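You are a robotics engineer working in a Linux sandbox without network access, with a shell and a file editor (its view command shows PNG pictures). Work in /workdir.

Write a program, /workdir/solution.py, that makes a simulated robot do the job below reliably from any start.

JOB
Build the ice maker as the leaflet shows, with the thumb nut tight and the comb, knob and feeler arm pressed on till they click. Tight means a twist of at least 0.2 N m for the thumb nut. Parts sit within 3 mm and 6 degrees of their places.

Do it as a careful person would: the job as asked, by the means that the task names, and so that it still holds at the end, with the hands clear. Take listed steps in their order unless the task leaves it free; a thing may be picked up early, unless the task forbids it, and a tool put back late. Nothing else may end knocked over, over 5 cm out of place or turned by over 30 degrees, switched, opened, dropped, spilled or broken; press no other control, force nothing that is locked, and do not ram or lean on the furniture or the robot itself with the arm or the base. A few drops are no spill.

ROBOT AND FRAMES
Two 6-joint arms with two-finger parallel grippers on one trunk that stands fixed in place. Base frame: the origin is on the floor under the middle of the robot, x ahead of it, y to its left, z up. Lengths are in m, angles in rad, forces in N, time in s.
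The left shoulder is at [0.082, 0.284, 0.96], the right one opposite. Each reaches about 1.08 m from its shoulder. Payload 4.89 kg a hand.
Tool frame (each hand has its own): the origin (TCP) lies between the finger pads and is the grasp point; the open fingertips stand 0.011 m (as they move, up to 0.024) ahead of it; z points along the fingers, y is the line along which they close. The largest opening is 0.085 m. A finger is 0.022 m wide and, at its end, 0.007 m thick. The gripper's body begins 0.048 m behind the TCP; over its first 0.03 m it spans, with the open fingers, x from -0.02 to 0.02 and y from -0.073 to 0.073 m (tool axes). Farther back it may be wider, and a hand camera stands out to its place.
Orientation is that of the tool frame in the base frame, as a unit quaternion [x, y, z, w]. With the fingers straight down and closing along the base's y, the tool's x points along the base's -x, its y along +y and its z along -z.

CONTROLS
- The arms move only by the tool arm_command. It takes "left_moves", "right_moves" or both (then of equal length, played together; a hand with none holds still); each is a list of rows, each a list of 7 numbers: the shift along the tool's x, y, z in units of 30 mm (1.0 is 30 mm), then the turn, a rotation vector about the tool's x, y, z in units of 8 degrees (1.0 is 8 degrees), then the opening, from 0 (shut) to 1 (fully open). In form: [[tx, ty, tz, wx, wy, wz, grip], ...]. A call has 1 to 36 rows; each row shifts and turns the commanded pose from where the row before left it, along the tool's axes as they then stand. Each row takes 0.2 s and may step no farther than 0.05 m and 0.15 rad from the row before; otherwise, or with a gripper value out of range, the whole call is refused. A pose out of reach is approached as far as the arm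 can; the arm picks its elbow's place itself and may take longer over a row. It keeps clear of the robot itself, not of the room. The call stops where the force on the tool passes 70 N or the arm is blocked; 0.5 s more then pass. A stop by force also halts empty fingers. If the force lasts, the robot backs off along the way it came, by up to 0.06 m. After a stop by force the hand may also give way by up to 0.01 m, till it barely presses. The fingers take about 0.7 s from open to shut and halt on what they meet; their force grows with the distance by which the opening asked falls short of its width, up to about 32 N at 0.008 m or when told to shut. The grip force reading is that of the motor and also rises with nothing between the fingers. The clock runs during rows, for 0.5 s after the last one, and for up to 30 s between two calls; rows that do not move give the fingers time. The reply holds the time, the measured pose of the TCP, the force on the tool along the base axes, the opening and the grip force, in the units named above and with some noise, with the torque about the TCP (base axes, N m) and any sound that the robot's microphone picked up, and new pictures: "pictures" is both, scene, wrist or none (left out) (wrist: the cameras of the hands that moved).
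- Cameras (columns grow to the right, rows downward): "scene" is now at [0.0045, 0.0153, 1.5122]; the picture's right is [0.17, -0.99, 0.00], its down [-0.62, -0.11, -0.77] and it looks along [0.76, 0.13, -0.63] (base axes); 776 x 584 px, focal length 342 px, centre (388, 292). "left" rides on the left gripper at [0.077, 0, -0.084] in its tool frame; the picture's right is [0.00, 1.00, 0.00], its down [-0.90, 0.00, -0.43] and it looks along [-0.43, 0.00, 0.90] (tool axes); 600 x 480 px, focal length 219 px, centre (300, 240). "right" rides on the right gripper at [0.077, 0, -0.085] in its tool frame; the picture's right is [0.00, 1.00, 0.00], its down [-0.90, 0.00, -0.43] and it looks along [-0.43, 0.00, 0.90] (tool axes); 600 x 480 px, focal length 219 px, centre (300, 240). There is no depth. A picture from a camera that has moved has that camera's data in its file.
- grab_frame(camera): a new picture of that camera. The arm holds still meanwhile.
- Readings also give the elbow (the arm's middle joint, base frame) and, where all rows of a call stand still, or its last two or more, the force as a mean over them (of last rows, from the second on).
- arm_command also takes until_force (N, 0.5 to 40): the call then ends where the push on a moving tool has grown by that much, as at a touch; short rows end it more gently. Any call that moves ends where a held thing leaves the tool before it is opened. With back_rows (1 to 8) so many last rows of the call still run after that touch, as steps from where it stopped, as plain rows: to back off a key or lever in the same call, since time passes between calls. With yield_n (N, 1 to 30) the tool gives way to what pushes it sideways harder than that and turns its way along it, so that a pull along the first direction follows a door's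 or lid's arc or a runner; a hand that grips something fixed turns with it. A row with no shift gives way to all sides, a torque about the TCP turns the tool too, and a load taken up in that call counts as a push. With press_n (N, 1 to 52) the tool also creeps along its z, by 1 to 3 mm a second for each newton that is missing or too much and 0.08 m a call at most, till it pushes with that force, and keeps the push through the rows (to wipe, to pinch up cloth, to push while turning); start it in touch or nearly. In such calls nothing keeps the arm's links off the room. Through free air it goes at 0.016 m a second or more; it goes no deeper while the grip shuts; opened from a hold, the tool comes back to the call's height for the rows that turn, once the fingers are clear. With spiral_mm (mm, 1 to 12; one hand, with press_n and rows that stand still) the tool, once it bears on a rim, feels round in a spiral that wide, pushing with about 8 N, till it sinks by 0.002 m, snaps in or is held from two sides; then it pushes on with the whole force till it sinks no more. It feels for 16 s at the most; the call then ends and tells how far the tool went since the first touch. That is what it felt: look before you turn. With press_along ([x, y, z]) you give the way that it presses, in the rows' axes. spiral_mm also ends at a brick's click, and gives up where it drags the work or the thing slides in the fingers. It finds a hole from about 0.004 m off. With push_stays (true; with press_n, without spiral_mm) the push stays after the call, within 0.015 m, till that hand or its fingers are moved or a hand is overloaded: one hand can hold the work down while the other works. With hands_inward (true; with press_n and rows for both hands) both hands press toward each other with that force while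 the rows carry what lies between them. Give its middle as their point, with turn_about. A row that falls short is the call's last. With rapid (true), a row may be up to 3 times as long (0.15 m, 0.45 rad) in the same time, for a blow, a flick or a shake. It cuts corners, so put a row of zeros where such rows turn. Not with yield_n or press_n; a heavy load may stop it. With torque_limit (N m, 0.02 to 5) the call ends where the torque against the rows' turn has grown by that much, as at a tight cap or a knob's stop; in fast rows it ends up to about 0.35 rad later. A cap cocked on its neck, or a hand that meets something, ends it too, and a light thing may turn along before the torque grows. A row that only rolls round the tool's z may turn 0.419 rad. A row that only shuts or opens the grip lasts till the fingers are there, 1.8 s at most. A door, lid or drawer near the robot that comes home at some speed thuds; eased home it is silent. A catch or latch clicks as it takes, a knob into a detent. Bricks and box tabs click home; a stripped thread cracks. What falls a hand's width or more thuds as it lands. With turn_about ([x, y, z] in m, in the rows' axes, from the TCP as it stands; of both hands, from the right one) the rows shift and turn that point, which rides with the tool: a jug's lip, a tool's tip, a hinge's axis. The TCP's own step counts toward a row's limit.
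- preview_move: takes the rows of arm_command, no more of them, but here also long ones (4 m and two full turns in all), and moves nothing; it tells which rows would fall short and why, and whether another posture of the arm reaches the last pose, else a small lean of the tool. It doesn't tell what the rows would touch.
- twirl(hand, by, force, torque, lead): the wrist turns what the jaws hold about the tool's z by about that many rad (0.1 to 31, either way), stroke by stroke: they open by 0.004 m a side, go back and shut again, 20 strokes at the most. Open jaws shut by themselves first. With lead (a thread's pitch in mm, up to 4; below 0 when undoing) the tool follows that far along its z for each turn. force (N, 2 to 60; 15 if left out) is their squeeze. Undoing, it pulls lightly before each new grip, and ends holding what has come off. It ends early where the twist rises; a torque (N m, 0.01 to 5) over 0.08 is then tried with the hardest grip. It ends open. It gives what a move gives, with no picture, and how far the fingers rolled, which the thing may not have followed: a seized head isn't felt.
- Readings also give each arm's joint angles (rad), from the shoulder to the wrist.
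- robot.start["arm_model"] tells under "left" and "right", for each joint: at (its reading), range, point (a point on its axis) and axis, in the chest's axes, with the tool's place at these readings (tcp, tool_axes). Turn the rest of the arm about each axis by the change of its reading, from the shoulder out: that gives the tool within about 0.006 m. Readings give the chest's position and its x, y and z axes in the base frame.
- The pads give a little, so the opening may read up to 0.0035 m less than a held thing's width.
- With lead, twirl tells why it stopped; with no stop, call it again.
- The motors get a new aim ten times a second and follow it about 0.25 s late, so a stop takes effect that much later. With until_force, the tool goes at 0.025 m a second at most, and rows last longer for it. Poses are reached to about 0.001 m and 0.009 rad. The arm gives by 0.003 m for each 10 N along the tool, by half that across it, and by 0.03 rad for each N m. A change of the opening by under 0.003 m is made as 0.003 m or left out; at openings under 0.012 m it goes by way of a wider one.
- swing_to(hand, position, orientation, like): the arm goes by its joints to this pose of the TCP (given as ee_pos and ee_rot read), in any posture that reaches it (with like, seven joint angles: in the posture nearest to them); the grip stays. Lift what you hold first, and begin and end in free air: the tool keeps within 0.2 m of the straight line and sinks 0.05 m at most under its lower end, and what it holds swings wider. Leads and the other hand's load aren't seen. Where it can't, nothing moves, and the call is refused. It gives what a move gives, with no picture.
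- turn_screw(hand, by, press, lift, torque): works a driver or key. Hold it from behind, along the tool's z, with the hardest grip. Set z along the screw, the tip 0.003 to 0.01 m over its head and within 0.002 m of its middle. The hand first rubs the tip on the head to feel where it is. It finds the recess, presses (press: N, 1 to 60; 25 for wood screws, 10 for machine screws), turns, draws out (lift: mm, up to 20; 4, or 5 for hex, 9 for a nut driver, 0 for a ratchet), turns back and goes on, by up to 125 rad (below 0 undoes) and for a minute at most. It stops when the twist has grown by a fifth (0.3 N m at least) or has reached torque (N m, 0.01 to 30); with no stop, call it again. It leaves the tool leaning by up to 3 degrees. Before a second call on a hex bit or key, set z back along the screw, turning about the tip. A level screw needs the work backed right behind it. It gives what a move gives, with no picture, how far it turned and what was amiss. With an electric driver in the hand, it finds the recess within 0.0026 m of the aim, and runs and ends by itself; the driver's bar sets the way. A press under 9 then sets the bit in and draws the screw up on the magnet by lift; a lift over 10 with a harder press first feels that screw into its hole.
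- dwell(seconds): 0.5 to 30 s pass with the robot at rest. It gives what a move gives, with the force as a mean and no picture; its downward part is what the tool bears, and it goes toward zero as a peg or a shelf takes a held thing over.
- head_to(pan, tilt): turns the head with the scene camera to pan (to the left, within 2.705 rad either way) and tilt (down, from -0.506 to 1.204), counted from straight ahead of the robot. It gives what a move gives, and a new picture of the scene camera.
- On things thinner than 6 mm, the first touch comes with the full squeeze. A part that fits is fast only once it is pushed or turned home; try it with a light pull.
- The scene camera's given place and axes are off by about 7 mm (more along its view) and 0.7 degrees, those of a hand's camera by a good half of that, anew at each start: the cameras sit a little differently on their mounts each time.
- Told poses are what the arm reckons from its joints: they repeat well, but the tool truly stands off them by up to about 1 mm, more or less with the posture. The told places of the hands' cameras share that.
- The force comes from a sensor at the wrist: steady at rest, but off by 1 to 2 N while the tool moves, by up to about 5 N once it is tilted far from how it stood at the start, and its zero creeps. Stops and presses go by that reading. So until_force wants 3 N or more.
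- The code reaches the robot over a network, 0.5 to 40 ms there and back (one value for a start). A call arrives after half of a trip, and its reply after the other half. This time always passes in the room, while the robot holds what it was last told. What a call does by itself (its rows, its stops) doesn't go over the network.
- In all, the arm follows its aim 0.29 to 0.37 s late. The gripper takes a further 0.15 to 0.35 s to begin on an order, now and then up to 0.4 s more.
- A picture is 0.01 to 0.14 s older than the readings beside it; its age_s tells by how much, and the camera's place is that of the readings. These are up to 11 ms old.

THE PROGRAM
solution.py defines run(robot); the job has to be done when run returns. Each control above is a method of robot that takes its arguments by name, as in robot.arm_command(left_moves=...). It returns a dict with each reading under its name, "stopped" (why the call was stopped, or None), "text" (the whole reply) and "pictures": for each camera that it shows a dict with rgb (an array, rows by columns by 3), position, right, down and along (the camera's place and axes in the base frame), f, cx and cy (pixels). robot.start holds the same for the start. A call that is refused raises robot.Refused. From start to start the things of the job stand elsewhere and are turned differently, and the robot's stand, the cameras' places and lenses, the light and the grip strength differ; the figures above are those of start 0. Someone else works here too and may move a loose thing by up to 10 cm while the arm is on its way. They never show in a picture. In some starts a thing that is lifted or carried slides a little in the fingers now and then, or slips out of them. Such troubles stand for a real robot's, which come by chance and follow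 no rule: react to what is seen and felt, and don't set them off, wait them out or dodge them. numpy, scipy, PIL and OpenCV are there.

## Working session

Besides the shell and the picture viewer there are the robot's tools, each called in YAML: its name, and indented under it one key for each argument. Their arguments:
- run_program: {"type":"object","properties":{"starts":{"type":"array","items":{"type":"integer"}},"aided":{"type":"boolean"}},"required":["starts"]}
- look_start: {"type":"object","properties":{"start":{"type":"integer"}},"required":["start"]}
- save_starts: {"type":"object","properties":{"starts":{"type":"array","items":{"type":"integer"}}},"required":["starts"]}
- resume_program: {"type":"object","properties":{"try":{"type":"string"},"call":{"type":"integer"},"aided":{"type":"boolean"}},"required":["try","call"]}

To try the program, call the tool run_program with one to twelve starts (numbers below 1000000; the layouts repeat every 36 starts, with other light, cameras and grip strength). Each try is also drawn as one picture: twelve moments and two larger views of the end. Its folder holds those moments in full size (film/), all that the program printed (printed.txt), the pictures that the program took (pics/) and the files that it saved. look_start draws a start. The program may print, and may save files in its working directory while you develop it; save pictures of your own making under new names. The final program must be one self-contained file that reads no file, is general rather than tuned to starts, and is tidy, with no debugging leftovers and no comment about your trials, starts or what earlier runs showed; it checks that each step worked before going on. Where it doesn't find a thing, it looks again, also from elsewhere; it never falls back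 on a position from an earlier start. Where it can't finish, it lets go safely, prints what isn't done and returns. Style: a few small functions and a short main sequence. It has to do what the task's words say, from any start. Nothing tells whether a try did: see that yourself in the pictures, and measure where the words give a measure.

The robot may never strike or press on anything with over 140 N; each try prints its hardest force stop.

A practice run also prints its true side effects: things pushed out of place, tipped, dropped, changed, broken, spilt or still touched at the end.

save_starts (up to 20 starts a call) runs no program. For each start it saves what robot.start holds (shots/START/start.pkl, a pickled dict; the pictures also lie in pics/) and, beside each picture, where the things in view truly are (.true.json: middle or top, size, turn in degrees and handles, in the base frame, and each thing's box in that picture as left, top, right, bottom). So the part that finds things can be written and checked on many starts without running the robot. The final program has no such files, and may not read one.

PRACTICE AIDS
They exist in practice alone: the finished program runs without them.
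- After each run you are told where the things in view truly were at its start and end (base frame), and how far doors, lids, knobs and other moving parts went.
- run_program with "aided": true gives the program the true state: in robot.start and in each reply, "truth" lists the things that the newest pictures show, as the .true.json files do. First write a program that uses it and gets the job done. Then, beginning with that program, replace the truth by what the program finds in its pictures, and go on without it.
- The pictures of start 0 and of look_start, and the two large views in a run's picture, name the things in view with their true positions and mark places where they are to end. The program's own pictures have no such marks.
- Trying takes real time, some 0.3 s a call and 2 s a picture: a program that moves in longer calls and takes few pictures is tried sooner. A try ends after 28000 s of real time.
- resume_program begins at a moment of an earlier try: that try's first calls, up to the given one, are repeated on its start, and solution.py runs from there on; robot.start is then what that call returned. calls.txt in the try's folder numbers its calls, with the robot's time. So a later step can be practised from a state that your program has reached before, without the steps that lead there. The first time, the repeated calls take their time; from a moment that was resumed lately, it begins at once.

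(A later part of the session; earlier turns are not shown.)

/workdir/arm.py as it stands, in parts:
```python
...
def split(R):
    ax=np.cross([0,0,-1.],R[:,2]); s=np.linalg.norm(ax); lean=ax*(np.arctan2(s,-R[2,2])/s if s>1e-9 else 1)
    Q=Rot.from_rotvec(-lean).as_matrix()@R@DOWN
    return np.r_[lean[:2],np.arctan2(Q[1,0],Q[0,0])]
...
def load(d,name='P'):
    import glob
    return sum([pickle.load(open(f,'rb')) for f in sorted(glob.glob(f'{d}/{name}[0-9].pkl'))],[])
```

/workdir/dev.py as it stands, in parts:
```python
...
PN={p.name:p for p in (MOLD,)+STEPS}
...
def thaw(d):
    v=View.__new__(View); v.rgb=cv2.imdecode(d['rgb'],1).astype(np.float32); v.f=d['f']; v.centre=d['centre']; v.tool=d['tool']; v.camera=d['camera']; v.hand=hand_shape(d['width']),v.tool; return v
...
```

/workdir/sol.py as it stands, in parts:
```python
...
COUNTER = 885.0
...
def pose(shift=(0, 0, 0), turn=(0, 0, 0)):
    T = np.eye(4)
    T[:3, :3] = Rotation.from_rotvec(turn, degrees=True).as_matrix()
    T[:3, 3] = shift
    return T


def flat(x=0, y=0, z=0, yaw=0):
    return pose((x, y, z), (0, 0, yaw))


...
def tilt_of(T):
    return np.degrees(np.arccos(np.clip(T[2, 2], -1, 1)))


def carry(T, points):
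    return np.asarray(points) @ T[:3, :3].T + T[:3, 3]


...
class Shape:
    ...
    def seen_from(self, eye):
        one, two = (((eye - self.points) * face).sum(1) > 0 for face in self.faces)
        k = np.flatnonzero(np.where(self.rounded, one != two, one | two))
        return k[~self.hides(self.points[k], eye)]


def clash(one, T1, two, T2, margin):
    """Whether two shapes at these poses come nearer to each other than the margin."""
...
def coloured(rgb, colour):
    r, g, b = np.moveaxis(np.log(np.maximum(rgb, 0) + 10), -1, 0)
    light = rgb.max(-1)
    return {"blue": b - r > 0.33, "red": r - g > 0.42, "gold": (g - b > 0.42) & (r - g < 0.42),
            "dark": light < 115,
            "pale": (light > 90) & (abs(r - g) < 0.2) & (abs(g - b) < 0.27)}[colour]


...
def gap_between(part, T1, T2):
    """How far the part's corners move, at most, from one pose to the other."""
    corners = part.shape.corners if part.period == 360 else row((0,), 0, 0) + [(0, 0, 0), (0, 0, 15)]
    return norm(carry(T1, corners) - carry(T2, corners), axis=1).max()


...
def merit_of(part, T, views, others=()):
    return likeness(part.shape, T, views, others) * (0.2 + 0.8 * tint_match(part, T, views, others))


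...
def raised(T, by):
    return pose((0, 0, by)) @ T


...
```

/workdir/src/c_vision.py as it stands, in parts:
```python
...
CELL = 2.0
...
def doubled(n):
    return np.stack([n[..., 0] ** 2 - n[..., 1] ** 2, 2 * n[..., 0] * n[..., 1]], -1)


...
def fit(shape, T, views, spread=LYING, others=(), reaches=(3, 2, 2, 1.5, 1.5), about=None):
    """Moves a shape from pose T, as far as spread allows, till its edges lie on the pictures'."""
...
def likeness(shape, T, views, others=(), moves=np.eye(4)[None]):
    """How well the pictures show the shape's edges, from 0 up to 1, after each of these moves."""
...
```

```bash
cd /workdir; cat src/g_bench.py src/h_main.py src/hooks.py
```

```text
# ---------------------------------------------------------------- the work

OUTLOOKS = (((820, 400, 0), (760, 270, 0), (830, 130, 0)),      # x, y and yaw of the left hand
            ((720, 500, 30), (830, 300, -40), (700, 90, 0)))
SNUG = (1, 0.2, 0.6, 0.3, 0.6, 0.3)     # how far a part may be off its grip, in the tool's axes
SLIDES = grid_of_moves(x=np.arange(-8, 8.1, 0.8), z=range(-4, 10), tip=range(-16, 17))
PIVOTS = grid_of_moves(yaw=np.arange(-25, 25, 0.5))


class Bench(Layout):
    def travel(self, arm, goal):
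        """Brings the hand over the goal; it turns well short of what stands behind the kit."""
        for other in self.arms:
            if other is not arm and other.tool[1, 3] * other.sign < 460:
                other.go(*other.way_up(), flat(520, 480 * other.sign, 1080) @ DOWN)
        way = [*arm.way_up(), arm.lifted(goal)]
        if abs(arm.angles(arm.tool)[2] - arm.angles(goal)[2]) > 20:
            way[2:2] = [pose((min(0, self.back - 110 - T[0, 3]), 0, 0)) @ T for T in way[1:]]
        arm.go(*way)

    def survey(self):
        """Looks over the counter, from further places as long as something is missing."""
        self.where, views = {}, []
        missing = [part for part in (MOLD, *STEPS) if part not in self.built]
        missing.sort(key=lambda part: -len(part.shape.points))
        for outlooks in OUTLOOKS:
            for arm, (x, y, yaw) in product(self.arms, outlooks):
                self.travel(arm, arm.stretched(flat(x, y * arm.sign, 1075, yaw * arm.sign) @ DOWN))
                views.append(arm.look())
            chart = Chart(views, (520, -660), (1060, 700))
            for part in missing:
                merit, T = detect(part, chart, self.around) if part is MOLD or MOLD in self.where else (0, None)
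                if merit > part.plain:
                    self.where[part] = T
            missing = [part for part in missing if part not in self.where]
            if not missing:
                break
        if MOLD in missing:
            raise Mishap("the mold is not to be seen")
        if self.area is None:
            self.mark_area()

    def sight(self, part, view):
        """Brings the pose of a thing on the counter up to date; tells whether it has been moved."""
        def like(T):
            return likeness(part.shape, T, [view], self.around(part, T))

        before = self.where[part]
        T = refine(part.shape, flat(*before[:2, 3], COUNTER, yaw_of(before)), [view], self.around(part))
        if like(T) < part.plain + 0.17:
            middle = carry(before, part.shape.middle)[:2]
            merit, other = detect(part, Chart([view], middle - 210, middle + 210), self.around)
            if merit > part.plain and like(other) > like(T) + 0.05:
                T = other
        if like(T) < part.plain + 0.05:
            raise Mishap(f"the {part.name} is not where it was")
        self.where[part] = nearest_twin(part, T, before)
        return gap_between(part, before, self.where[part]) > 8

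    def expect(self, part, view):
        if self.sight(part, view):
            raise Moved(f"the {part.name} has been moved")

    def pick(self, part, hold):
        arm = hold.arm
        arm.opening = 85
        self.travel(arm, self.where[part] @ hold.tool)
        self.expect(part, arm.look())
        clear = part.shape.corners[:, 2].max() + 6 - carry(hold.tool, (0, 0, tip_length(hold.width)))[2]
        clear = min(clear, 35)
        arm.opening = hold.opening
        arm.go(backed(self.where[part] @ hold.tool, clear))
        self.expect(part, arm.look())
        T = flat(*self.where[part][:3, 3], yaw_of(self.where[part]))
        arm.settle(backed(T @ hold.tool, clear))
        if arm.move(T @ hold.tool, step=3, until_force=5) and norm((T @ hold.tool - arm.tool)[:3, 3]) > 2:
            raise Mishap(f"the fingers met something on their way to the {part.name}")
        arm.set_opening(0)
        if abs(arm.width - hold.width) > 2:
            raise Mishap(f"the fingers did not close on the {part.name} as they should")
        off = inv(arm.tool) @ T @ hold.tool
        arm.load, arm.held = part, pose(off[:3, 3] * (1, 0, 1), turn_of(off) * (0, 1, 0)) @ inv(hold.tool)
        if part is not MOLD:
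            del self.where[part]

    def measure(self, arm):
        """Finds how the load sits in the fingers; returns the picture that it took for that."""
        view, part = arm.look(), arm.load
        x, z, tip = SLIDES[:, 0, 3], SLIDES[:, 2, 3], SLIDES[:, 0, 2]
        doubts = 0.035 * abs(x) + np.maximum(0.012 * z, -0.035 * z) + (0.7 if part.period == 360 else 1.7) * abs(tip)
        arm.held = inv(view.tool) @ refine(part.shape, view.tool @ arm.held, [view], self.around(part),
                                           SLIDES, SNUG, backed(view.tool, -20), doubts)
        return view

    def set_down(self, arm, spot):
        part = arm.load
        self.travel(arm, spot @ inv(arm.held))
        self.measure(arm)
        arm.lower(spot, 6)
        self.where[part] = spot
        arm.let_go(part.play)

    def shift(self, part, M):
        hold, spot = self.relay(part, M)
        self.pick(part, hold)
        self.set_down(hold.arm, spot)

    def make_room(self):
        """Draws the mold into reach, if need be, and clears away what would be in its way."""
        M = self.mold_spot()
        for part in self.in_the_way(M):
            self.shift(part, M)
        if M is not self.where[MOLD]:
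            holds = [hold for hold in self.takes(MOLD, LEANS) if self.can_take(hold, MOLD, M)]
            if not holds:
                raise Mishap("the mold is out of reach")
            arm = holds[0].arm
            self.pick(MOLD, holds[0])
            arm.go(raised(M, 0.5) @ inv(arm.held), step=8)
            self.where[MOLD] = arm.tool @ arm.held
            arm.let_go(MOLD.play)
            self.sight(MOLD, arm.look())

    def insert(self, arm):
        """Lowers the load into its place, feeling for it if need be; returns its seat."""
        part = arm.load
        for _ in range(4):
            ways = self.puts(part, [hold_in(arm)], self.where[MOLD], -1.5)
            if not ways:
                raise Mishap(f"the {part.name} cannot be put in as it is held")
            seat = ways[0][1]
            self.travel(arm, self.where[MOLD] @ seat @ inv(arm.held))
            if self.sight(MOLD, self.measure(arm)):
                continue
            arm.go(raised(self.where[MOLD] @ seat, part.entry + 5) @ inv(arm.held), step=15)
            if self.sight(MOLD, self.measure(arm)):
                continue
            goal, limit = self.where[MOLD] @ seat, part.proud + max(2.5, (part.entry - part.proud) % 50 / 2 - 1)
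            arm.clicked = False
            arm.lower(goal, part.entry + 3)
            if arm.height_over(goal) > limit:
                self.measure(arm)
            if arm.height_over(goal) > limit:
                arm.command(np.zeros((4, 6)), press_n=9, spiral_mm=3)
            if arm.height_over(goal) <= limit:
                return seat
        raise Mishap(f"the {part.name} does not go in")

    def put_in(self, part):
        if part not in self.where:
            raise Mishap(f"the {part.name} is not to be seen")
        self.make_room()
        if not self.direct_way(part):
            self.shift(part, self.where[MOLD])
        way = self.direct_way(part)
        if not way:
            raise Mishap(f"the {part.name} is not to hand")
        hold = way[0]
        self.pick(part, hold)
        self.built[part] = self.insert(hold.arm)
        hold.arm.let_go(part.play)
        self.inspect(hold.arm, part)

    def inspect(self, arm, part):
        """How far a part is off its place, as a shift and a turn."""
        arm.set_opening(85)
        view = arm.look()
        self.sight(MOLD, view)
        goal = raised(self.where[MOLD] @ self.built[part], part.proud)
        T = fit(part.shape, goal, [view], (1, 1, 0.5, 0.5, 0.5, 2), self.around(part))
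        return inv(goal) @ T, likeness(part.shape, T, [view], self.around(part))

    def reach_for(self, part, grips):
        """Brings a hand over a part that is on the mold; returns the arm and the tool's goal."""
        ways = self.puts(part, holds_of(part, self.arms, grips=grips), self.where[MOLD])
        if not ways:
            raise Mishap(f"the {part.name} is out of reach")
        hold, seat = min(ways, key=lambda way: strain(way[0], self.where[MOLD] @ way[1])
                         + norm((self.where[MOLD] @ way[1] - way[0].arm.tool)[:3, 3]))
        self.travel(hold.arm, self.where[MOLD] @ seat @ hold.tool)
        self.expect(MOLD, hold.arm.look())
        return hold.arm, self.where[MOLD] @ seat @ hold.tool

    def press(self, part):
        """Presses a part home with the shut fingertips."""
        arm, hover = self.reach_for(part, [(0, 0, part.shape.corners[:, 2].max() + 6, 0, 0)])
        arm.set_opening(0)
        arm.lower(raised(hover, -6), 8)
        for force in (15, 25, 35, 50):
            if not arm.clicked:
                arm.command(np.zeros((8, 6)), press_n=force)
        arm.go(*arm.way_up(), step=15)
        if not arm.clicked:
            raise Mishap(f"the {part.name} has not clicked")

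    def tighten(self, part):
        """Runs the nut down its stud till the twist tells that it is tight."""
        arm, grip = self.reach_for(part, [(0, 0, 4 + part.proud, 0, 24.7)])
        arm.set_opening(34)
        arm.settle(raised(grip, 15))
        arm.settle(grip)
        for _ in range(5):
            if arm.note(arm.robot.twirl(hand=arm.side, by=31, lead=0.8, torque=0.3))["stopped"]:
                break
        arm.set_opening(0)
        tight = "torque" in str(arm.command([(0, 0, 0, 0, 0, 0.25)] * 15, torque_limit=0.25)["stopped"])
        arm.let_go(12)
        view, M = arm.look(), self.where[MOLD]
        self.where[MOLD] = refine(MOLD.shape, M, [view], self.around(MOLD), PIVOTS, about=M @ pose(part.place))
        self.sight(MOLD, view)
        if not tight:
            raise Mishap(f"the {part.name} does not get tight")

    def recover(self, trouble):
        """Sets down what the hands hold, and looks afresh where things are."""
        for arm in self.arms:
            part = arm.load
            if part not in (None, MOLD) and arm.width > 3:
                T = arm.tool @ arm.held
                spots = (S for S in self.free_spots(part, T, self.where[MOLD])
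                         if self.can_take(hold_in(arm), part, S))
                self.set_down(arm, next(spots))
            else:
                arm.let_go(8)
            arm.set_opening(85)
        if not isinstance(trouble, Moved):
            self.survey()

    def persist(self, step, *what, tries=4):
        for left in reversed(range(tries)):
            try:
                return step(*what)
            except Mishap as trouble:
                print(f"Trouble: {trouble}.")
                if not left:
                    raise
                self.recover(trouble)


def run(robot):
    bench = Bench([Arm(robot, side) for side in ("left", "right")])
    todo = list(STEPS)
    try:
        bench.survey()
        for part in STEPS:
            bench.persist(bench.put_in, part)
            if part in CLICKING:
                bench.persist(bench.press, part)
            if part is NUT:
                bench.persist(bench.tighten, part)
            todo.remove(part)
    except (Mishap, robot.Refused) as trouble:
        print(f"Gave up: {trouble}. Not done: {', '.join(part.name for part in todo)}.")


# ======================================================================= DEV HOOKS
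import pickle, time, sys
np.set_printoptions(suppress=True, linewidth=220, precision=2)
LOGF = open('log.txt', 'w'); NV = [0]; NCALL = [-2]; LAST = [None]
def log(*a): print(*a, file=LOGF, flush=True)
def show(T): return None if T is None else np.r_[T[:3, 3], turn_of(T)].round(2)
KNOWN = ('stopped', 'text', 'time', 'pictures', 'truth', 'arm_model')
_note = Arm.note
def note(self, r):
    _note(self, r); NCALL[0] += 1; LAST[0] = r
    extra = {k: v for k, v in r.items() if k not in KNOWN and not k.startswith(('left', 'right', 'chest', 'head', 'stopped'))}
    log('    %d' % NCALL[0], self.side[0], r['time'], self.tool[:3, 3].round(1), self.angles(self.tool).round(1), 'w%.1f/%.0f' % (self.width, r[self.side + '_grasp_force']), 'F', self.force, 'T', r[self.side + '_torque'], (r["stopped"] or "")[:110], extra or "")
    return r
Arm.note = note
_vinit = View.__init__
def vinit(self, picture, tcp, mount, width):
    _vinit(self, picture, tcp, mount, width); self.n = NV[0]; NV[0] += 1
    p = dict(picture); p['rgb'] = cv2.imencode('.png', p['rgb'])[1]; p['truth'] = (LAST[0] or {}).get('truth')
    with open('views%d.pkl' % (self.n // 60), 'ab') as f: pickle.dump((p, np.array(tcp), mount, width), f)
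    log('  view', self.n)
View.__init__ = vinit
def spy(owner, name, before=None, after=None):
    fn = getattr(owner, name) if owner else globals()[name]
    def wrapped(*a, **k):
        if before: before(*a, **k)
        r = fn(*a, **k)
        if after: after(r, *a, **k)
        return r
    setattr(owner, name, wrapped) if owner else globals().__setitem__(name, wrapped)
def nm(a): return [x.name if isinstance(x, Part) else x.side if isinstance(x, Arm) else (x.arm.side, x.cost, show(x.tool)) if isinstance(x, Hold) else show(x) if isinstance(x, np.ndarray) else repr(x) for x in a]
for n_ in ('survey', 'put_in', 'pick', 'set_down', 'insert', 'press', 'tighten', 'recover', 'shift'):
    spy(Bench, n_, lambda self, *a, n_=n_, **k: log('==' + n_, NCALL[0], *nm(a)))
STATE = {}
def snap(self, *a, **k):
    STATE[NCALL[0]] = dict(where={p.name: T for p, T in self.where.items()}, built={p.name: T for p, T in self.built.items()}, area=None if self.area is None else self.area.points, back=self.back,
                           arms=[(a.mount, a.opening, a.load and a.load.name, a.held) for a in self.arms])
    pickle.dump(STATE, open('state.pkl', 'wb'))
for n_ in ('put_in', 'press', 'tighten', 'recover', 'insert', 'survey'): spy(Bench, n_, snap)
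spy(None, 'detect', after=lambda r, part, *a, **k: log(' detect', part.name, round(r[0], 2), show(r[1])))
B4 = [None, None]
def sight_after(r, self, part, view):
    T = self.where[part]; log(' sight', part.name, round(merit_of(part, T, [view], self.around(part)), 2), 'd', show(inv(B4[0]) @ T), show(T))
    with open('sight.pkl', 'ab') as f: pickle.dump((view.n, part.name, B4[0], T, [(NAME[s], S) for s, S in self.around(part)]), f)
NAME = {p.shape: p.name for p in (MOLD, *STEPS)}
spy(Bench, 'sight', lambda self, part, *a: B4.__setitem__(0, self.where[part]), sight_after)
def measure_after(r, self, arm):
    shape, T = arm.load.shape, r.tool @ arm.held; a = pose((0, 0, 20))
    log(' held', arm.load.name, round(likeness(shape, T, [r], self.around(arm.load)), 2), 'd', show(inv(a) @ arm.held @ inv(B4[1]) @ a), show(T))
    with open('held.pkl', 'ab') as f: pickle.dump((r.n, arm.load.name, B4[1], arm.held, [(NAME[s], S) for s, S in self.around(arm.load)]), f)
spy(Bench, 'measure', lambda self, arm: B4.__setitem__(1, arm.held), measure_after)
spy(Arm, 'lower', after=lambda r, self, goal, *a: log(' lowered', self.load and self.load.name, round(self.height_over(goal), 2), show(inv(goal) @ self.tool @ self.held)))
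spy(Bench, 'inspect', after=lambda r, self, arm, part: log(' inspect', part.name, show(r[0]), round(r[1], 2)))
```

```bash
cd /workdir; cat dev.py; cat x2.py; cat mkx.py; cat dry.py; cat lg; cat ed.py; ls runs | tail -30; ls data
```

```text
import sol as S, pickle, cv2, numpy as np, glob, time
from sol import *
from sheet import tile,gam
np.set_printoptions(suppress=True,linewidth=200,precision=2)
LAY=pickle.load(open('/workdir/layouts.pkl','rb'))
NAMES={'mold':('ice mold',(-13.3,10.6)),'ejector rake':('ejector rake',(-6.5,0)),'fill cup':('fill cup',(-7,0)),'stripper comb':('stripper comb',(0,-9)),'thermostat':('mold thermostat',(0,0)),'drive module':('drive module',(4.5,0)),'head cover':('head cover',(0,0)),'thumb nut':('thumb nut',(0,0)),'size knob':('size knob',(0,0)),'feeler arm':('feeler arm',(66,0))}
def truth(start):
    L=LAY[start%36]; out={}
    for p in (MOLD,)+STEPS:
        n,o=NAMES[p.name]; t=L['things'].get(n) if p is not MOLD else dict(centre=L['mold'],yaw=-90)
        if t: out[p]=flat(t['centre'][0]*1e3,t['centre'][1]*1e3,885,t['yaw'])@flat(*o)
    return out
def ov(start):
    P=pickle.load(open(f'/workdir/data/ov/{start}.pkl','rb')); V=[]; M={}
    for i,p in enumerate(P):
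        p['rgb']=cv2.imdecode(p['rgb'],1)
        if i%5==0: M[p['side']]=calibrate(p)
        else: V.append(View(p,p['tcp']*1e3,M[p['side']],85))
    return V,M
STARTS=[37, 39, 41, 42, 48, 51, 56, 60, 63, 65, 67, 70]
def overlay(v,items,size=500,half=None,others=(),centre=None):
    E=[v.across(*e) for e in (v.edges_of(s,T,[o for o in list(items)+list(others) if o[0] is not s]) for s,T in items) if len(e[0])]
    if not E: return np.zeros((size,size,3),np.uint8)
    uv=np.vstack([e[0] for e in E]); n=np.vstack([e[1] for e in E]); u0=E[0][0]
    c=(u0.min(0)+u0.max(0))/2 if centre is None else v.pixel(np.array(centre)); h=half or np.ptp(u0,axis=0).max()/2+10; s=size/2/h
    im=gam(cv2.warpAffine(v.rgb.astype(np.uint8)[...,::-1],np.array([[s,0,size/2-s*c[0]],[0,s,size/2-s*c[1]]]),(size,size),flags=cv2.INTER_CUBIC))
    off,g=v.nearest_edge(uv,n,1.5)
    for q,o,gg in zip((uv-c)*s+size/2,off,g): cv2.circle(im,tuple((q*16).round().astype(int).tolist()),14,(0,255,0) if abs(o)<.6 and gg>3 else (0,0,255),-1,cv2.LINE_AA,4)
    return im[::-1,::-1].copy()
def err(A,B):
    D=inv(A)@B; return np.r_[D[:3,3],turn_of(D)]
def views(run):
    V=[]
    for fn in sorted(glob.glob(f'/workdir/runs/{run}/views*.pkl')):
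        f=open(fn,'rb')
        while True:
            try: p,tcp,m,w=pickle.load(f)
            except EOFError: break
            p['rgb']=cv2.imdecode(p['rgb'],1); V.append(View(p,tcp,m,w))
    return V
PN={p.name:p for p in (MOLD,)+STEPS}
def state(run,call):
    S_=pickle.load(open(f'/workdir/runs/{run}/state.pkl','rb')); s=S_[max(k for k in S_ if k<=call)]
    L=Layout([]); L.where={PN[k]:T for k,T in s['where'].items()}; L.built={PN[k]:T for k,T in s['built'].items()}; return L
def helds(run,kind='held'):
    f=open(f'/workdir/runs/{run}/{kind}.pkl','rb'); out=[]
    while True:
        try: n,name,b4,aft,th=pickle.load(f)
        except EOFError: return out
        out.append((n,PN[name],b4,aft,[(PN[k].shape,T) for k,T in th]))
def P6(*v): return pose(v[:3],v[3:])
def thaw(d):
    v=View.__new__(View); v.rgb=cv2.imdecode(d['rgb'],1).astype(np.float32); v.f=d['f']; v.centre=d['centre']; v.tool=d['tool']; v.camera=d['camera']; v.hand=hand_shape(d['width']),v.tool; return v
def freeze(v): return dict(rgb=cv2.imencode('.png',v.rgb.astype(np.uint8))[1],f=v.f,centre=v.centre,tool=v.tool,camera=v.camera,width=[k for k in range(86) if hand_shape(k) is v.hand[0]][0])
def crop(v,c,half,size=300):
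    uv=v.pixel(np.array(c,float)); h=half*v.f/carry(inv(v.camera),c)[2]; s=size/2/h
    return gam(cv2.warpAffine(v.rgb.astype(np.uint8)[...,::-1],np.array([[s,0,size/2-s*uv[0]],[0,s,size/2-s*uv[1]]]),(size,size),flags=cv2.INTER_CUBIC))[::-1,::-1].copy()
# drop survey: let each part fall once and record how it lies
import zlib
TN={'ejector rake':('ejector rake',(-6.5,0)),'fill cup':('fill cup',(-7,0)),'stripper comb':('stripper comb',(0,-9)),'thermostat':('mold thermostat',(0,0)),'drive module':('drive module',(4.5,0)),'head cover':('head cover',(0,0)),'thumb nut':('thumb nut',(0,0)),'size knob':('size knob',(0,0)),'feeler arm':('feeler arm',(66,0))}
def thing(r,name):
    t=r['truth']; t=t['things'] if isinstance(t,dict) else t
    return next((x for x in t if x['name']==name),None)
def drop_moving(arm,goal,rng):
    rows=[]; cmd=arm.command
    arm.command=lambda r,**k:(rows.extend(r),{'stopped':None})[1]
    arm.move(goal); del arm.command
    k=int(rng.integers(len(rows))); w=arm.width
    rows=[[*map(float,r),0 if i<k else (w+4)/85] for i,r in enumerate(rows)][:36]
    arm.note(arm.robot.arm_command(**{arm.side+'_moves':rows}))
def run(robot):
    b=Bench([Arm(robot,s) for s in ('left','right')]); b.survey(); rng=np.random.default_rng(zlib.crc32(robot.start['pictures']['left']['rgb'].tobytes())); rec=[]
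    for part in STEPS:
      try:
        def get():
            b.make_room()
            if not b.direct_way(part): b.shift(part,b.where[MOLD])
            h,seat=b.direct_way(part); b.pick(part,h); return h.arm,seat
        arm,seat=b.persist(get); stage=rng.choice(['move','high','low'],p=[.4,.35,.25]); goal=b.where[MOLD]@seat
        arm.go(*arm.way_up())
        if stage=='move': drop_moving(arm,arm.lifted(goal@inv(arm.held)),rng)
        else:
            b.travel(arm,goal@inv(arm.held))
            if stage=='low': b.sight(MOLD,b.measure(arm)); goal=b.where[MOLD]@seat; arm.go(raised(goal,part.entry+5)@inv(arm.held),step=15)
        arm.load,arm.held=None,np.eye(4); arm.set_opening(arm.width+4); arm.go(*arm.way_up()); arm.set_opening(85)
        arm.go(raised(arm.tool,30) if arm.reaches(raised(arm.tool,30)) else arm.tool)
        t=thing(arm.command(np.zeros((1,6)),pictures='both'),TN[part.name][0])
        if t is None: log('DROP',part.name,stage,'unseen'); continue
        c=1000*np.array(t['centre']); n0=NV[0]
        for dx,dy,yaw in ((40,0,0),(-10,40,50),(-10,-40,-50)):
            b.travel(arm,arm.stretched(flat(min(c[0]+dx,b.back-60),c[1]+dy,COUNTER+150,yaw)@DOWN)); arm.look(); t=thing(LAST[0],t['name']) or t
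        T=flat(*c[:2],1000*t['foot_top_z'][0],t['yaw'])@flat(*TN[part.name][1]); rel=inv(goal)@T
        log('DROP',part.name,stage,'tilt',t['tilt'],'foot',round(T[2,3]-COUNTER),'vs seat',rel[:3,3].round(),round(yaw_of(rel)),'views',n0)
        rec.append(dict(part=part.name,stage=stage,views=n0,truth=t,others=[(NAME[s],S) for s,S in b.around(part)],seat=goal)); pickle.dump(rec,open('drops.pkl','wb'))
        if t['tilt']<4 and norm(rel[:2,3])<3 and rel[2,3]<part.proud+3: b.built[part]=seat
        elif t['tilt']<3 and T[2,3]<COUNTER+2: b.where[part]=T; b.put_in(part)
      except Mishap as e:
        log('DROP',part.name,'mishap',e)
        for a in b.arms: a.let_go(10)
# python mkx.py RUN CALL file.py : dev solution that restores the state saved at/before CALL
import sys,pickle,base64,os
run,call,fn=sys.argv[1],int(sys.argv[2]),sys.argv[3]
S=pickle.load(open(f'/workdir/runs/{run}/state.pkl','rb')); k=max(k for k in S if k<=call); print('state of call',k)
os.system('./mk.sh dev empty.py')
open('solution.py','a').write('''
import base64
SAVED=pickle.loads(base64.b64decode(%r)); PN={p.name:p for p in (MOLD,*STEPS)}
def restore(robot):
    arms=[]
    for side,(mount,opening,load,held) in zip(('left','right'),SAVED['arms']):
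        globals()['calibrate']=lambda p,m=mount:m
        robot.start.setdefault('pictures',{}); robot.start['pictures'].setdefault(side,None)
        a=Arm(robot,side); a.opening=opening if load else max(opening,a.width); a.load=PN.get(load); a.held=held; arms.append(a)
    b=Bench(arms); b.where={PN[k]:T for k,T in SAVED['where'].items()}; b.built={PN[k]:T for k,T in SAVED['built'].items()}
    b.area=ConvexHull(SAVED['area']); b.back=SAVED['back']; NCALL[0]=%d
    return b
'''%(base64.b64encode(pickle.dumps(S[k])),call)+open(fn).read())
from dev import *
import sys
class R: start=pickle.load(open('shots/0/start.pkl','rb'))
arms=[Arm(R,s) for s in ('left','right')]
for s in map(int,sys.argv[1:]) if sys.argv[1:] else range(36):
    t0=time.time(); L=Layout(arms); L.where=truth(s); out=[]
    miss=[p.name for p in STEPS if p not in L.where]; L.mark_area()
    try:
        M=L.mold_spot()
        for p in L.in_the_way(M):
            h,S_=L.relay(p,M); out.append('clear:%s(%s%d,%d)'%(p.name.split()[-1],h.arm.side[0],h.cost,norm((S_-L.where[p])[:2,3]))); L.where[p]=S_
        if M is not L.where[MOLD]:
            out.append('pull%s'%(M-L.where[MOLD])[:2,3].round())
            h=[h for h in L.takes(MOLD,LEANS) if L.can_take(h,MOLD,M)][0]; out.append('%s%d'%(h.arm.side[0],h.cost)); L.where[MOLD]=M
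        for p in STEPS:
            if p not in L.where: continue
            w=L.direct_way(p)
            if not w:
                h,S_=L.relay(p,M); out.append('relay:%s(%s%d,%d)'%(p.name.split()[-1],h.arm.side[0],h.cost,norm((S_-L.where[p])[:2,3]))); L.where[p]=S_; w=L.direct_way(p)
            if w[0].cost: out.append('alt:'+p.name.split()[-1])
            L.built[p]=w[1]; del L.where[p]
    except (Mishap,IndexError) as e: out.append('FAIL %r'%e)
    print(s,*out,miss or '','%.0fs'%(time.time()-t0),flush=True)
#!/bin/bash
grep -v "^    [0-9-]" /workdir/runs/$1/log.txt | grep -v "^  view" | cut -c1-${2:-170}
def sub(fn,a,b):
    fn='/workdir/src/'+fn; s=open(fn).read(); assert s.count(a)==1,(fn,a,s.count(a)); open(fn,'w').write(s.replace(a,b))
def cut(fn,a,b,new):
    fn='/workdir/src/'+fn; s=open(fn).read(); i=s.index(a); j=s.index(b,i) if b else len(s); open(fn,'w').write(s[:i]+new+s[j:])
013_start5
014_start1
014_start10
014_start11
014_start3
014_start6
014_start7
014_start8
014_start9
015_start1
015_start10
015_start11
015_start12
015_start13
015_start3
015_start6
015_start7
015_start8
015_start9
016_start3
017_start3
018_start3
019_start3
020_start3
021_start14
021_start15
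021_start16
021_start17
021_start18
021_start19
P0.pkl
P1.pkl
P2.pkl
drops.pkl
e0.pkl
e1.pkl
held.pkl
ov
```

View /workdir/start0/pics/000_scene.png

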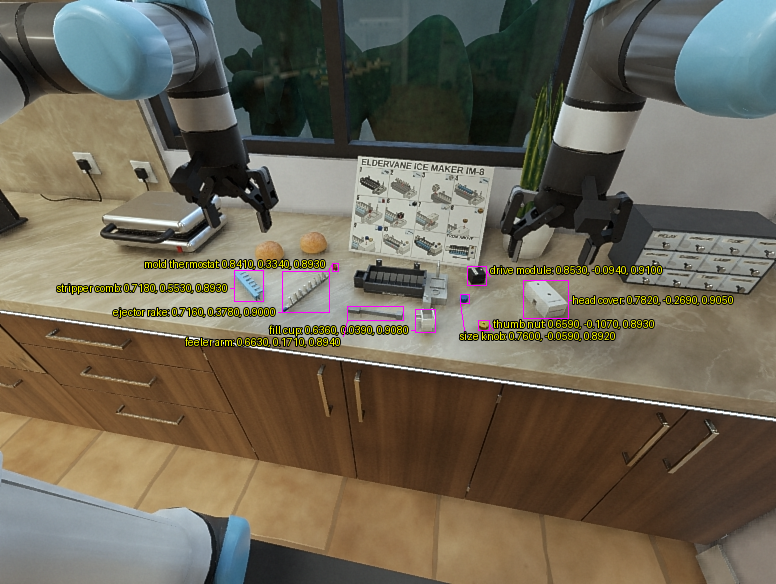

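```bash
cd /workdir; grep -h "inspect" runs/015_*/log.txt | sort -k2,3 | awk '{print}' | grep -E "feeler|thermo|nut|knob|comb" | cut -c1-90; grep -A14 "==press.*feeler" runs/015_start3/log.txt | cut -c1-200
```

```text
 inspect feeler arm [ 0.01 -0.3  -0.33  0.2   0.04  0.17] 0.74
 inspect feeler arm [ 0.17  0.06 -0.77 -0.07  0.24  0.06] 0.76
 inspect feeler arm [-0.14 -0.04  0.04 -0.04 -0.08 -0.09] 0.58
 inspect feeler arm [-0.21 -0.04 -0.24 -0.03  0.01  0.04] 0.76
 inspect feeler arm [-0.25 -0.1   0.09  0.   -0.07 -0.08] 0.61
 inspect feeler arm [-0.36 -0.15 -0.37  0.32  0.08  0.02] 0.81
 inspect feeler arm [-0.41 -0.01 -0.19 -0.01 -0.01 -0.12] 0.74
 inspect feeler arm [-0.42 -0.09  0.15 -0.   -0.11 -0.06] 0.54
 inspect feeler arm [-0.43  0.13  0.19 -0.09 -0.18 -0.35] 0.63
 inspect feeler arm [-0.51  0.27  0.15 -0.02 -0.14 -0.01] 0.58
 inspect size knob [ 0.07 -0.3   0.01 -0.   -0.04  0.1 ] 0.84
 inspect size knob [-0.15  0.04 -0.03  0.   -0.06 -0.02] 0.81
 inspect size knob [-0.19 -0.48  0.07 -0.02 -0.01  0.1 ] 0.84
 inspect size knob [-0.34  0.06  0.02  0.03 -0.02  0.12] 0.86
 inspect size knob [-0.35 -0.34 -0.07 -0.   -0.06  0.08] 0.85
 inspect size knob [-0.39 -0.45 -0.07 -0.03 -0.04 -0.  ] 0.82
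 inspect size knob [-0.43  0.32 -0.   -0.   -0.02 -0.11] 0.82
 inspect size knob [-0.47  0.09 -0.06  0.   -0.04 -0.04] 0.83
 inspect size knob [-0.51  0.08  0.02 -0.    0.    0.1 ] 0.86
 inspect size knob [-0.64 -0.19 -0.1   0.   -0.02 -0.08] 0.79
 inspect stripper comb [ 0.08 -0.27  0.12 -0.33  0.    0.11] 0.92
 inspect stripper comb [ 0.17 -0.05  0.18 -0.1  -0.1  -0.05] 0.92
 inspect stripper comb [ 0.18  0.08 -0.32 -0.11 -0.08 -0.08] 0.92
 inspect stripper comb [ 0.23 -0.27 -0.   -0.33 -0.01 -0.03] 0.91
 inspect stripper comb [ 0.32 -0.23  0.35 -0.44 -0.02  0.07] 0.92
 inspect stripper comb [-0.07  0.93 -0.48  0.17  0.08 -0.1 ] 0.8
 inspect stripper comb [-0.1  -0.16  0.3  -0.51 -0.02 -0.01] 0.92
 inspect stripper comb [-0.14  0.97  0.05  0.08  0.06 -0.09] 0.79
 inspect stripper comb [-0.22  0.13 -0.35  0.02 -0.01  0.14] 0.93
 inspect stripper comb [-0.39 -0.08 -0.12  0.04 -0.06 -0.1 ] 0.93
 inspect thermostat [ 0.04  0.8  -0.08 -0.05 -0.05 -0.53] 0.51
 inspect thermostat [ 0.07  0.66 -0.05 -0.02  0.01  0.01] 0.55
 inspect thermostat [ 0.14  0.54 -0.04 -0.02 -0.06 -0.13] 0.64
 inspect thermostat [ 0.16  0.37 -0.01 -0.04 -0.04 -0.06] 0.72
 inspect thermostat [ 0.16  0.45 -0.04  0.    0.02 -0.04] 0.65
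 inspect thermostat [ 0.29 -0.45 -0.03  0.04 -0.1   0.19] 0.65
 inspect thermostat [-0.1   0.35 -0.02  0.01 -0.08  0.05] 0.62
 inspect thermostat [-0.16  0.67 -0.05  0.   -0.02  0.07] 0.62
 inspect thermostat [-0.17  0.65 -0.    0.02  0.03 -0.01] 0.66
 inspect thermostat [-0.44 -0.4   0.09  0.   -0.02  0.05] 0.37
 inspect thumb nut [ 0.04 -0.03 -0.01 -0.    0.12 -0.02] 0.88
 inspect thumb nut [ 0.08 -0.19 -0.01  0.01  0.12  0.02] 0.88
 inspect thumb nut [ 0.09 -0.14 -0.03 -0.1   0.04  0.08] 0.84
 inspect thumb nut [-0.02 -0.   -0.02 -0.01  0.07 -0.05] 0.83
 inspect thumb nut [-0.18 -0.12 -0.09  0.03  0.12  0.01] 0.87
 inspect thumb nut [-0.18 -0.18 -0.04 -0.    0.1  -0.05] 0.86
 inspect thumb nut [-0.22  0.17 -0.11  0.01  0.1   0.02] 0.87
 inspect thumb nut [-0.23 -0.15 -0.07 -0.03  0.03  0.07] 0.85
 inspect thumb nut [-0.27  0.16  0.03 -0.    0.07  0.02] 0.83
 inspect thumb nut [-0.33 -0.02 -0.07  0.01  0.1  -0.01] 0.85
==press 252 feeler arm
    253 l 621.4 [ 719.4  -36.1 1009.6] [-0.1 -0.   7. ] w84.6/0 F [-0.3  0.2 -0.5] T [-0.02, -0.05, 0.0]  
    254 l 622.3 [ 719.5  -36.  1009.6] [-0.1 -0.   6.9] w84.6/0 F [-0.3  0.1 -0.6] T [-0.01, -0.03, 0.0]  
  view 64
 sight mold 0.61 d [-0.09  0.52 -0.14  0.01  0.04  0.15] [774.4   67.39 884.86   0.01   0.07 -82.71]
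    255 l 624.5 [ 719.5  -36.  1009.6] [-0.1 -0.   6.9] w0.0/42 F [-0.2  0.  -0.5] T [0.01, -0.03, 0.0]  
    256 l 626.0 [719.7 -36.  959.3] [ 0.  -0.   7.5] w0.0/42 F [-1.  -0.4  0.6] T [0.06, -0.16, 0.02]  
    257 l 626.9 [720.6 -37.1 959.8] [ 0.  -0.   7.5] w0.0/43 F [-0.6 -1.   0.3] T [0.15, -0.1, 0.01]  
    258 l 627.8 [719.8 -36.5 959.3] [-0.1 -0.   6.9] w0.0/42 F [-0.3 -0.7 -0.3] T [0.11, -0.06, 0.0]  
    259 l 629.9 [720.2 -37.3 954.7] [0.3 0.  7.5] w0.0/43 F [-0.7  0.3  1. ] T [-0.01, -0.13, 0.01] stopped in row 8 (left hand): the force on the tool changed by as much as was asked; the commanded p
 lowered None 3.13 [ 0.09 -0.9  -3.13 -0.29 -0.06 -0.16]
    260 l 632.2 [720.  -37.2 953.5] [ 0.2 -0.2  7.5] w0.0/43 F [-1.3 -1.8 15.7] T [-0.01, -0.07, 0.01]  {'heard': 'snap'}
    261 l 633.9 [ 719.7  -36.  1001.5] [0.1 0.4 7.3] w0.0/43 F [-0.6 -1.1 -0.3] T [0.16, -0.09, -0.01]  
```

```bash
cd /workdir; grep -h "detect mold" runs/021_*/log.txt | cut -c1-100; grep -l "mold is not" runs/021_*/*.txt; python - <<'E'
import pickle,numpy as np
D=pickle.load(open('data/drops.pkl','rb'))
for i,d in enumerate(D):
    t=d['truth']; c=np.array(t['centre'])*1e3; rel=np.linalg.inv(d['seat'])@np.r_[c,1]
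    print(i,d['part'].split()[-1],d['stage'],'tilt',t['tilt'],'z',round(c[2]-885),'rel',rel[:2].round(),end=' | ' if i%2==0 else '\n')
print(D[0].keys(),D[0]['truth'])
E
```

```text
 detect mold 0.75 [785.48 135.18 884.97  -0.05   0.05 -89.93]
 detect mold 0.75 [ 884.79 -114.98  884.7    -0.19    0.13  -90.03]
 detect mold 0.58 [ 844.53 -144.58  884.91    0.01    0.03  -89.67]
 detect mold 0.19 [ 844.45 -142.29  884.91   -0.03   -0.02   86.54]
 detect mold 0.33 [ 844.72 -145.35  884.93   -0.01    0.07  -89.64]
 detect mold 0.75 [835.46  85.51 884.94   0.2    0.19 -90.03]
 detect mold 0.73 [836.26 -14.9  884.35   0.13   0.18 -90.09]
 detect mold 0.71 [835.99 -64.54 884.86   0.06   0.17 -90.07]
 detect mold 0.74 [835.12  85.28 883.58  -0.03   0.21 -90.  ]
 detect mold 0.42 [805.25  56.42 883.83  -0.08   0.21 -90.24]
 detect mold 0.44 [805.38  56.53 883.76  -0.04   0.19 -90.22]
runs/021_start15/log.txt
runs/021_start19/log.txt
0 rake move tilt 0 z 15 rel [-225.  -90.] | 1 cup high tilt 33 z 49 rel [ 9. -0.]
2 comb move tilt 180 z 8 rel [-121.  -71.] | 3 thermostat move tilt 90 z 20 rel [ 86. -46.]
4 module high tilt 0 z 51 rel [-4. -1.] | 5 cover high tilt 0 z 46 rel [ 0. -1.]
6 nut high tilt 0 z 81 rel [-1.  0.] | 7 knob high tilt 0 z 75 rel [-1. -1.]
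8 arm low tilt 7 z 32 rel [-65.   1.] | 9 rake high tilt 0 z 49 rel [ 6. -0.]
10 comb move tilt 90 z 15 rel [-10. -38.] | 11 rake low tilt 0 z 49 rel [ 6. -0.]
12 cup high tilt 0 z 43 rel [7. 0.] | 13 comb high tilt 99 z 42 rel [ 2. 21.]
14 thermostat low tilt 33 z 36 rel [1. 1.] | 15 module move tilt 0 z 25 rel [   4. -140.]
16 cover high tilt 0 z 46 rel [-0.  0.] | 17 nut low tilt 0 z 81 rel [-0. -1.]
18 knob move tilt 29 z 12 rel [193. -13.] | 19 arm move tilt 0 z 9 rel [-66. -27.]
20 rake move tilt 90 z 6 rel [-97. -74.] | 21 cup low tilt 0 z 43 rel [7. 0.]
22 comb low tilt 0 z 38 rel [1. 9.] | 23 thermostat low tilt 61 z 36 rel [1. 1.]
24 module high tilt 0 z 51 rel [-5. -1.] | 25 cover high tilt 0 z 46 rel [ 0. -0.]
26 nut move tilt 45 z 11 rel [ 40. -87.] | 27 knob high tilt 0 z 75 rel [-1.  1.]
28 arm low tilt 38 z 29 rel [-66.  -7.] | 29 rake move tilt 0 z 15 rel [-114. -135.]
30 cup move tilt 39 z 28 rel [-272.   32.] | 31 comb high tilt 14 z 38 rel [-2. 32.]
32 thermostat move tilt 0 z 8 rel [323.  34.] | 33 module low tilt 0 z 51 rel [-5. -1.]
34 cover move tilt 0 z 46 rel [ 0. -1.] | 35 nut move tilt 50 z 11 rel [ -15. -173.]
36 knob move tilt 87 z 11 rel [-28. -50.] | 37 arm move tilt 0 z 9 rel [-50. -53.]
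38 rake move tilt 60 z 47 rel [-20. -17.] | 39 cup high tilt 90 z 19 rel [76. 96.]
40 comb high tilt 38 z 33 rel [-0. 22.] | 41 thermostat move tilt 90 z 8 rel [-47.  56.]
42 module move tilt 90 z 22 rel [47. 69.] | 43 cover move tilt 180 z 20 rel [244.  71.]
dict_keys(['part', 'stage', 'views', 'truth', 'others', 'seat', 'run']) {'name': 'ejector rake', 'centre': [0.695, 0.36, 0.9], 'size': [0.183, 0.012, 0.031], 'yaw': 171.0, 'tilt': 0, 'foot_top_z': [0.885, 0.916]}
```

```bash
cd /workdir; cp -r src src_old2; cat > h1.py <<'E'
from dev import *
import sys
from functools import lru_cache
D=pickle.load(open('data/drops.pkl','rb'))
FREE=(10,10,10,15,15,15)
class Chart2(Chart):
    @lru_cache(400)
    def votes(self,z,what):
        layer=self.layer(z)
        if isinstance(what,str): return np.pad(coloured(layer[...,2:],what).astype(np.float32),90)
        return np.pad(layer[...,:2]@-np.float32([np.cos(what),np.sin(what)]),90)
    def scan(self,part,rest,levels):
        shape,pad=part.shape,90
        centred=pose(-carry(rest,shape.middle)*(1,1,0))@rest
        k=shape.seen_from(carry(inv(centred),(0,0,5000)))
        points,along=carry(centred,shape.points[k]),shape.along[k]@centred[:3,:3].T
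        k=np.flatnonzero((abs(along[:,2])<0.7)&(points[:,2]>3))
        k=np.random.default_rng(0).permutation(k)[:70]
        points,along=points[k],along[k]
        step=min(15,190/norm(points[:,:2],axis=1).max())
        period=part.period if tilt_of(rest)<1 else 360
        for yaw in np.arange(0,period+0.1,step):
            S=flat(yaw=yaw)
            angles=np.round(np.arctan2(*doubled(carry(S,along)).T[::-1])*2)/2
            terms=[(p,a,1/len(points)) for p,a in zip(carry(S,points),angles)]
            terms+=[(p,colour,0.3/len(spots)/len(part.tints)) for colour,spots in part.tints for p in carry(S@centred,spots)]
            terms=[(pad+round(y/CELL),pad+round(x/CELL),4*round(z/4),what,weight) for (x,y,z),what,weight in terms]
            for level in levels:
                score=np.zeros(self.grid[::2,::2].shape[:2],np.float32); h,w=score.shape
                for i,j,z,what,weight in terms:
                    cv2.scaleAdd(self.votes(z+level,what)[i:i+h,j:j+w],weight,score,score)
                for _ in range(2):
                    i,j=np.unravel_index(score.argmax(),score.shape)
                    yield score[i,j],flat(*self.low+CELL*np.array((j,i)),COUNTER+level,yaw)@centred
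                    score[max(0,i-6):i+7,max(0,j-6):j+7]=-1
def rests_of(part):
    out=[]
    for tilt in np.arange(0,181,22.5):
        n=max(1,round(16*np.sin(np.radians(tilt))/4)*4)
        for a in np.arange(0,part.period+(part.period==0),360/n):
            R=pose(turn=(tilt,0,0))@flat(yaw=a)
            low=carry(R,part.shape.corners)[:,2].min()
            if carry(R,part.shape.middle)[2]-low<42: out.append(raised(R,-low))
    return out
if __name__=='__main__':
  res={}
  for i in map(int,sys.argv[2:]):
    d=D[i]; part=PN[d['part']]; V=[thaw(v) for v in d['views']]; others=[(PN[k].shape,T) for k,T in d['others']]; c=np.array(d['truth']['centre'])*1e3
    t0=time.time(); ch=Chart2(V,c[:2]-120,c[:2]+120); R=rests_of(part)
    found=sorted((f for r in R for f in ch.scan(part,r,range(0,73,8))),key=lambda f:-f[0])
    res[i]=found[:6000]
    near=[k for k,(s,T) in enumerate(found) if norm(carry(T,part.shape.middle)-c)<7 and abs(tilt_of(T)-d['truth']['tilt'])<20]
    print(i,part.name,len(R),'%.0fs'%(time.time()-t0),'top',round(found[0][0],2),'rank',near[:3],near and round(found[near[0]][0],2),flush=True)
    Chart2.votes.cache_clear(); pickle.dump(res,open(f'data/scan{sys.argv[1]}.pkl','wb'))
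E
export OMP_NUM_THREADS=1 OPENBLAS_NUM_THREADS=1
(timeout 560 python h1.py a 1 2 3 8 10 13 14 18 20 23 26 28 4 6 7 > h1a.txt 2>&1 &  timeout 560 python h1.py b 30 31 35 36 38 39 40 41 42 43 32 9 12 16 22 > h1b.txt 2>&1; wait); cat h1a.txt h1b.txt
```

```text
1 fill cup 90 27s top 0.85 rank [331, 1054, 1178] 0.74
2 stripper comb 42 29s top 1.12 rank [1, 2, 7] 1.1
3 thermostat 46 6s top 0.83 rank [634, 1352, 1627] 0.62
8 feeler arm 48 32s top 0.9 rank [1, 5, 11] 0.89
10 stripper comb 42 30s top 0.92 rank [30, 43, 54] 0.83
13 stripper comb 42 28s top 0.96 rank [14, 45, 50] 0.88
14 thermostat 46 6s top 0.87 rank [42, 71, 103] 0.82
18 size knob 9 1s top 1.01 rank [23, 41, 47] 0.92
20 ejector rake 41 36s top 0.91 rank [1, 2, 7] 0.89
23 thermostat 46 7s top 0.8 rank [85, 254, 255] 0.75
26 thumb nut 9 2s top 0.89 rank [7, 9, 19] 0.85
28 feeler arm 48 33s top 0.95 rank [515, 788, 1772] 0.79
4 drive module 90 36s top 0.91 rank [46, 128, 585] 0.79
6 thumb nut 9 2s top 0.91 rank [35] 0.86
7 size knob 9 1s top 1.13 rank [65, 131] 1.08
30 fill cup 90 28s top 0.8 rank [2, 8, 13] 0.79
31 stripper comb 42 29s top 0.96 rank [80, 146, 219] 0.75
35 thumb nut 9 2s top 0.83 rank [15, 18, 20] 0.79
36 size knob 9 1s top 0.98 rank [0, 3, 7] 0.98
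38 ejector rake 41 41s top 0.76 rank [10, 11, 13] 0.7
39 fill cup 90 27s top 0.88 rank [4323, 4533, 4626] 0.6
40 stripper comb 42 30s top 0.96 rank [66, 270, 1142] 0.88
41 thermostat 46 6s top 0.8 rank [125, 202, 239] 0.65
42 drive module 90 31s top 0.87 rank [4352, 4512, 4897] 0.58
43 head cover 28 17s top 0.99 rank [0, 1, 2] 0.99
32 thermostat 46 7s top 0.87 rank [85, 90, 115] 0.73
9 ejector rake 41 41s top 0.81 rank [45, 115, 158] 0.64
12 fill cup 90 28s top 0.9 rank [0, 1, 12] 0.9
16 head cover 28 17s top 0.82 rank [35, 38, 313] 0.71
22 stripper comb 42 27s top 0.94 rank [7, 29, 63] 0.88
```

```bash
cd /workdir; cat > h2.py <<'E'
from h1 import *
R=pickle.load(open('data/scana.pkl','rb'))|pickle.load(open('data/scanb.pkl','rb'))
def plausible(part,T,others):
    if any(clash(part.shape,T,*o,-4) for o in others): return False
    return carry(T,part.shape.corners)[:,2].min()<COUNTER+4 or any(clash(part.shape,T,*o,4) for o in others)
rng=np.random.default_rng(0)
def jolts(shape,size,n=400):
    r=shape.corners-shape.middle; rad=np.array([norm(np.delete(r,a,1),axis=1).max() for a in range(3)])
    g=rng.normal(size=(n,6))*size; g[0]=0
    return np.array([pose(m[:3],np.degrees(m[3:]/rad)) for m in g])
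def polish(part,T,V,others,J):
    for moves in J:
        about=T@pose(part.shape.middle); moves=about@moves@inv(about)
        T=moves[likeness(part.shape,T,V,others,moves).argmax()]@T
    return fit(part.shape,T,V,FREE,others)
if __name__=='__main__':
  out={}
  for i in map(int,sys.argv[2:]):
    d=D[i]; part=PN[d['part']]; V=[thaw(v) for v in d['views']]; others=[(PN[k].shape,T) for k,T in d['others']]; c=np.array(d['truth']['centre'])*1e3
    t0=time.time(); keep=[]
    for s,T in R[i]:
        if all(gap_between(part,T,U)>10 for U in keep) and plausible(part,T,others): keep.append(T)
        if len(keep)==40: break
    J=[jolts(part.shape,s) for s in (2.5,1.5,1.5,0.8)]
    P=[polish(part,T,V,others,J) for T in keep]; m=[merit_of(part,T,V,others)*plausible(part,T,others) for T in P]; k=int(np.argmax(m)); T=P[k]
    good=lambda T: norm(carry(T,part.shape.middle)-c)<4 and abs(tilt_of(T)-d['truth']['tilt'])<10
    g=[j for j,U in enumerate(P) if good(U)]
    print(i,part.name,'%.0fs'%(time.time()-t0),'best',k,round(m[k],2),'OK' if good(T) else 'BAD','err',round(norm(carry(T,part.shape.middle)-c),1),'tilt',round(tilt_of(T)),d['truth']['tilt'],'good',g[:4],g and round(max(m[j] for j in g),2),'bad',round(max([m[j] for j in range(len(P)) if j not in g]+[0]),2),flush=True)
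    out[i]=T; pickle.dump(out,open(f'data/best{sys.argv[1]}.pkl','wb'))
E
export OMP_NUM_THREADS=1 OPENBLAS_NUM_THREADS=1
(timeout 560 python h2.py a 1 2 3 8 10 13 14 18 20 23 26 28 4 6 7 > h1a.txt 2>&1 &  timeout 560 python h2.py b 30 31 35 36 38 39 40 41 42 43 32 9 12 16 22 > h1b.txt 2>&1; wait); cat h1a.txt h1b.txt
```

```text
1 fill cup 5s best 7 0.3 BAD err 84.2 tilt 99 33 good [] [] bad 0.3
2 stripper comb 15s best 19 0.84 OK err 1.6 tilt 180 180 good [1, 7, 9, 19] 0.84 bad 0.74
3 thermostat 9s best 21 0.62 BAD err 97.0 tilt 154 90 good [] [] bad 0.62
8 feeler arm 7s best 3 0.79 BAD err 1.3 tilt 18 7 good [18] 0.0 bad 0.79
10 stripper comb 10s best 4 0.79 BAD err 15.0 tilt 79 90 good [0, 11, 18, 30] 0.71 bad 0.79
13 stripper comb 8s best 1 0.91 BAD err 17.4 tilt 81 99 good [] [] bad 0.91
14 thermostat 7s best 0 0.78 BAD err 0.8 tilt 156 33 good [17] 0.39 bad 0.78
18 size knob 5s best 36 0.85 OK err 2.3 tilt 38 29 good [1, 3, 4, 7] 0.85 bad 0.76
20 ejector rake 14s best 8 0.82 BAD err 1.3 tilt 103 90 good [0, 2, 17, 25] 0.82 bad 0.82
23 thermostat 7s best 2 0.63 BAD err 4.5 tilt 52 61 good [16] 0.24 bad 0.63
26 thumb nut 6s best 8 0.85 OK err 2.1 tilt 45 45 good [1, 2, 3, 8] 0.85 bad 0.67
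28 feeler arm 5s best 3 0.62 BAD err 62.4 tilt 64 38 good [] [] bad 0.62
4 drive module 5s best 12 0.8 OK err 0.8 tilt 0 0 good [12] 0.8 bad 0.36
6 thumb nut 2s best 26 0.31 BAD err 47.8 tilt 102 0 good [] [] bad 0.31
7 size knob 3s best 34 0.33 BAD err 98.2 tilt 159 0 good [] [] bad 0.33
30 fill cup 6s best 6 0.71 OK err 0.9 tilt 38 39 good [1, 4, 6, 30] 0.71 bad 0.64
31 stripper comb 8s best 37 0.62 OK err 0.6 tilt 16 14 good [37] 0.62 bad 0.51
35 thumb nut 6s best 1 0.84 OK err 0.6 tilt 52 50 good [1, 2, 9] 0.84 bad 0.69
36 size knob 3s best 0 0.84 OK err 0.6 tilt 89 87 good [0, 4] 0.84 bad 0.67
38 ejector rake 13s best 1 0.81 OK err 0.5 tilt 59 60 good [1, 8, 10, 14] 0.81 bad 0.47
39 fill cup 5s best 21 0.44 BAD err 96.9 tilt 93 90 good [] [] bad 0.44
40 stripper comb 9s best 2 0.73 OK err 0.5 tilt 40 38 good [2, 6, 35] 0.73 bad 0.69
41 thermostat 6s best 4 0.57 BAD err 6.7 tilt 107 90 good [] [] bad 0.57
42 drive module 5s best 19 0.3 BAD err 126.8 tilt 127 90 good [] [] bad 0.3
43 head cover 6s best 6 0.75 OK err 0.4 tilt 180 180 good [0, 1, 6, 16] 0.75 bad 0.74
32 thermostat 8s best 0 0.69 BAD err 2.9 tilt 176 0 good [] [] bad 0.69
9 ejector rake 9s best 2 0.69 BAD err 22.7 tilt 170 0 good [14] 0.63 bad 0.69
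12 fill cup 7s best 1 0.58 BAD err 17.7 tilt 167 0 good [7] 0.0 bad 0.58
16 head cover 6s best 29 0.47 BAD err 92.7 tilt 68 0 good [] [] bad 0.47
22 stripper comb 10s best 4 0.93 OK err 0.7 tilt 1 0 good [4, 5, 26] 0.93 bad 0.82
```

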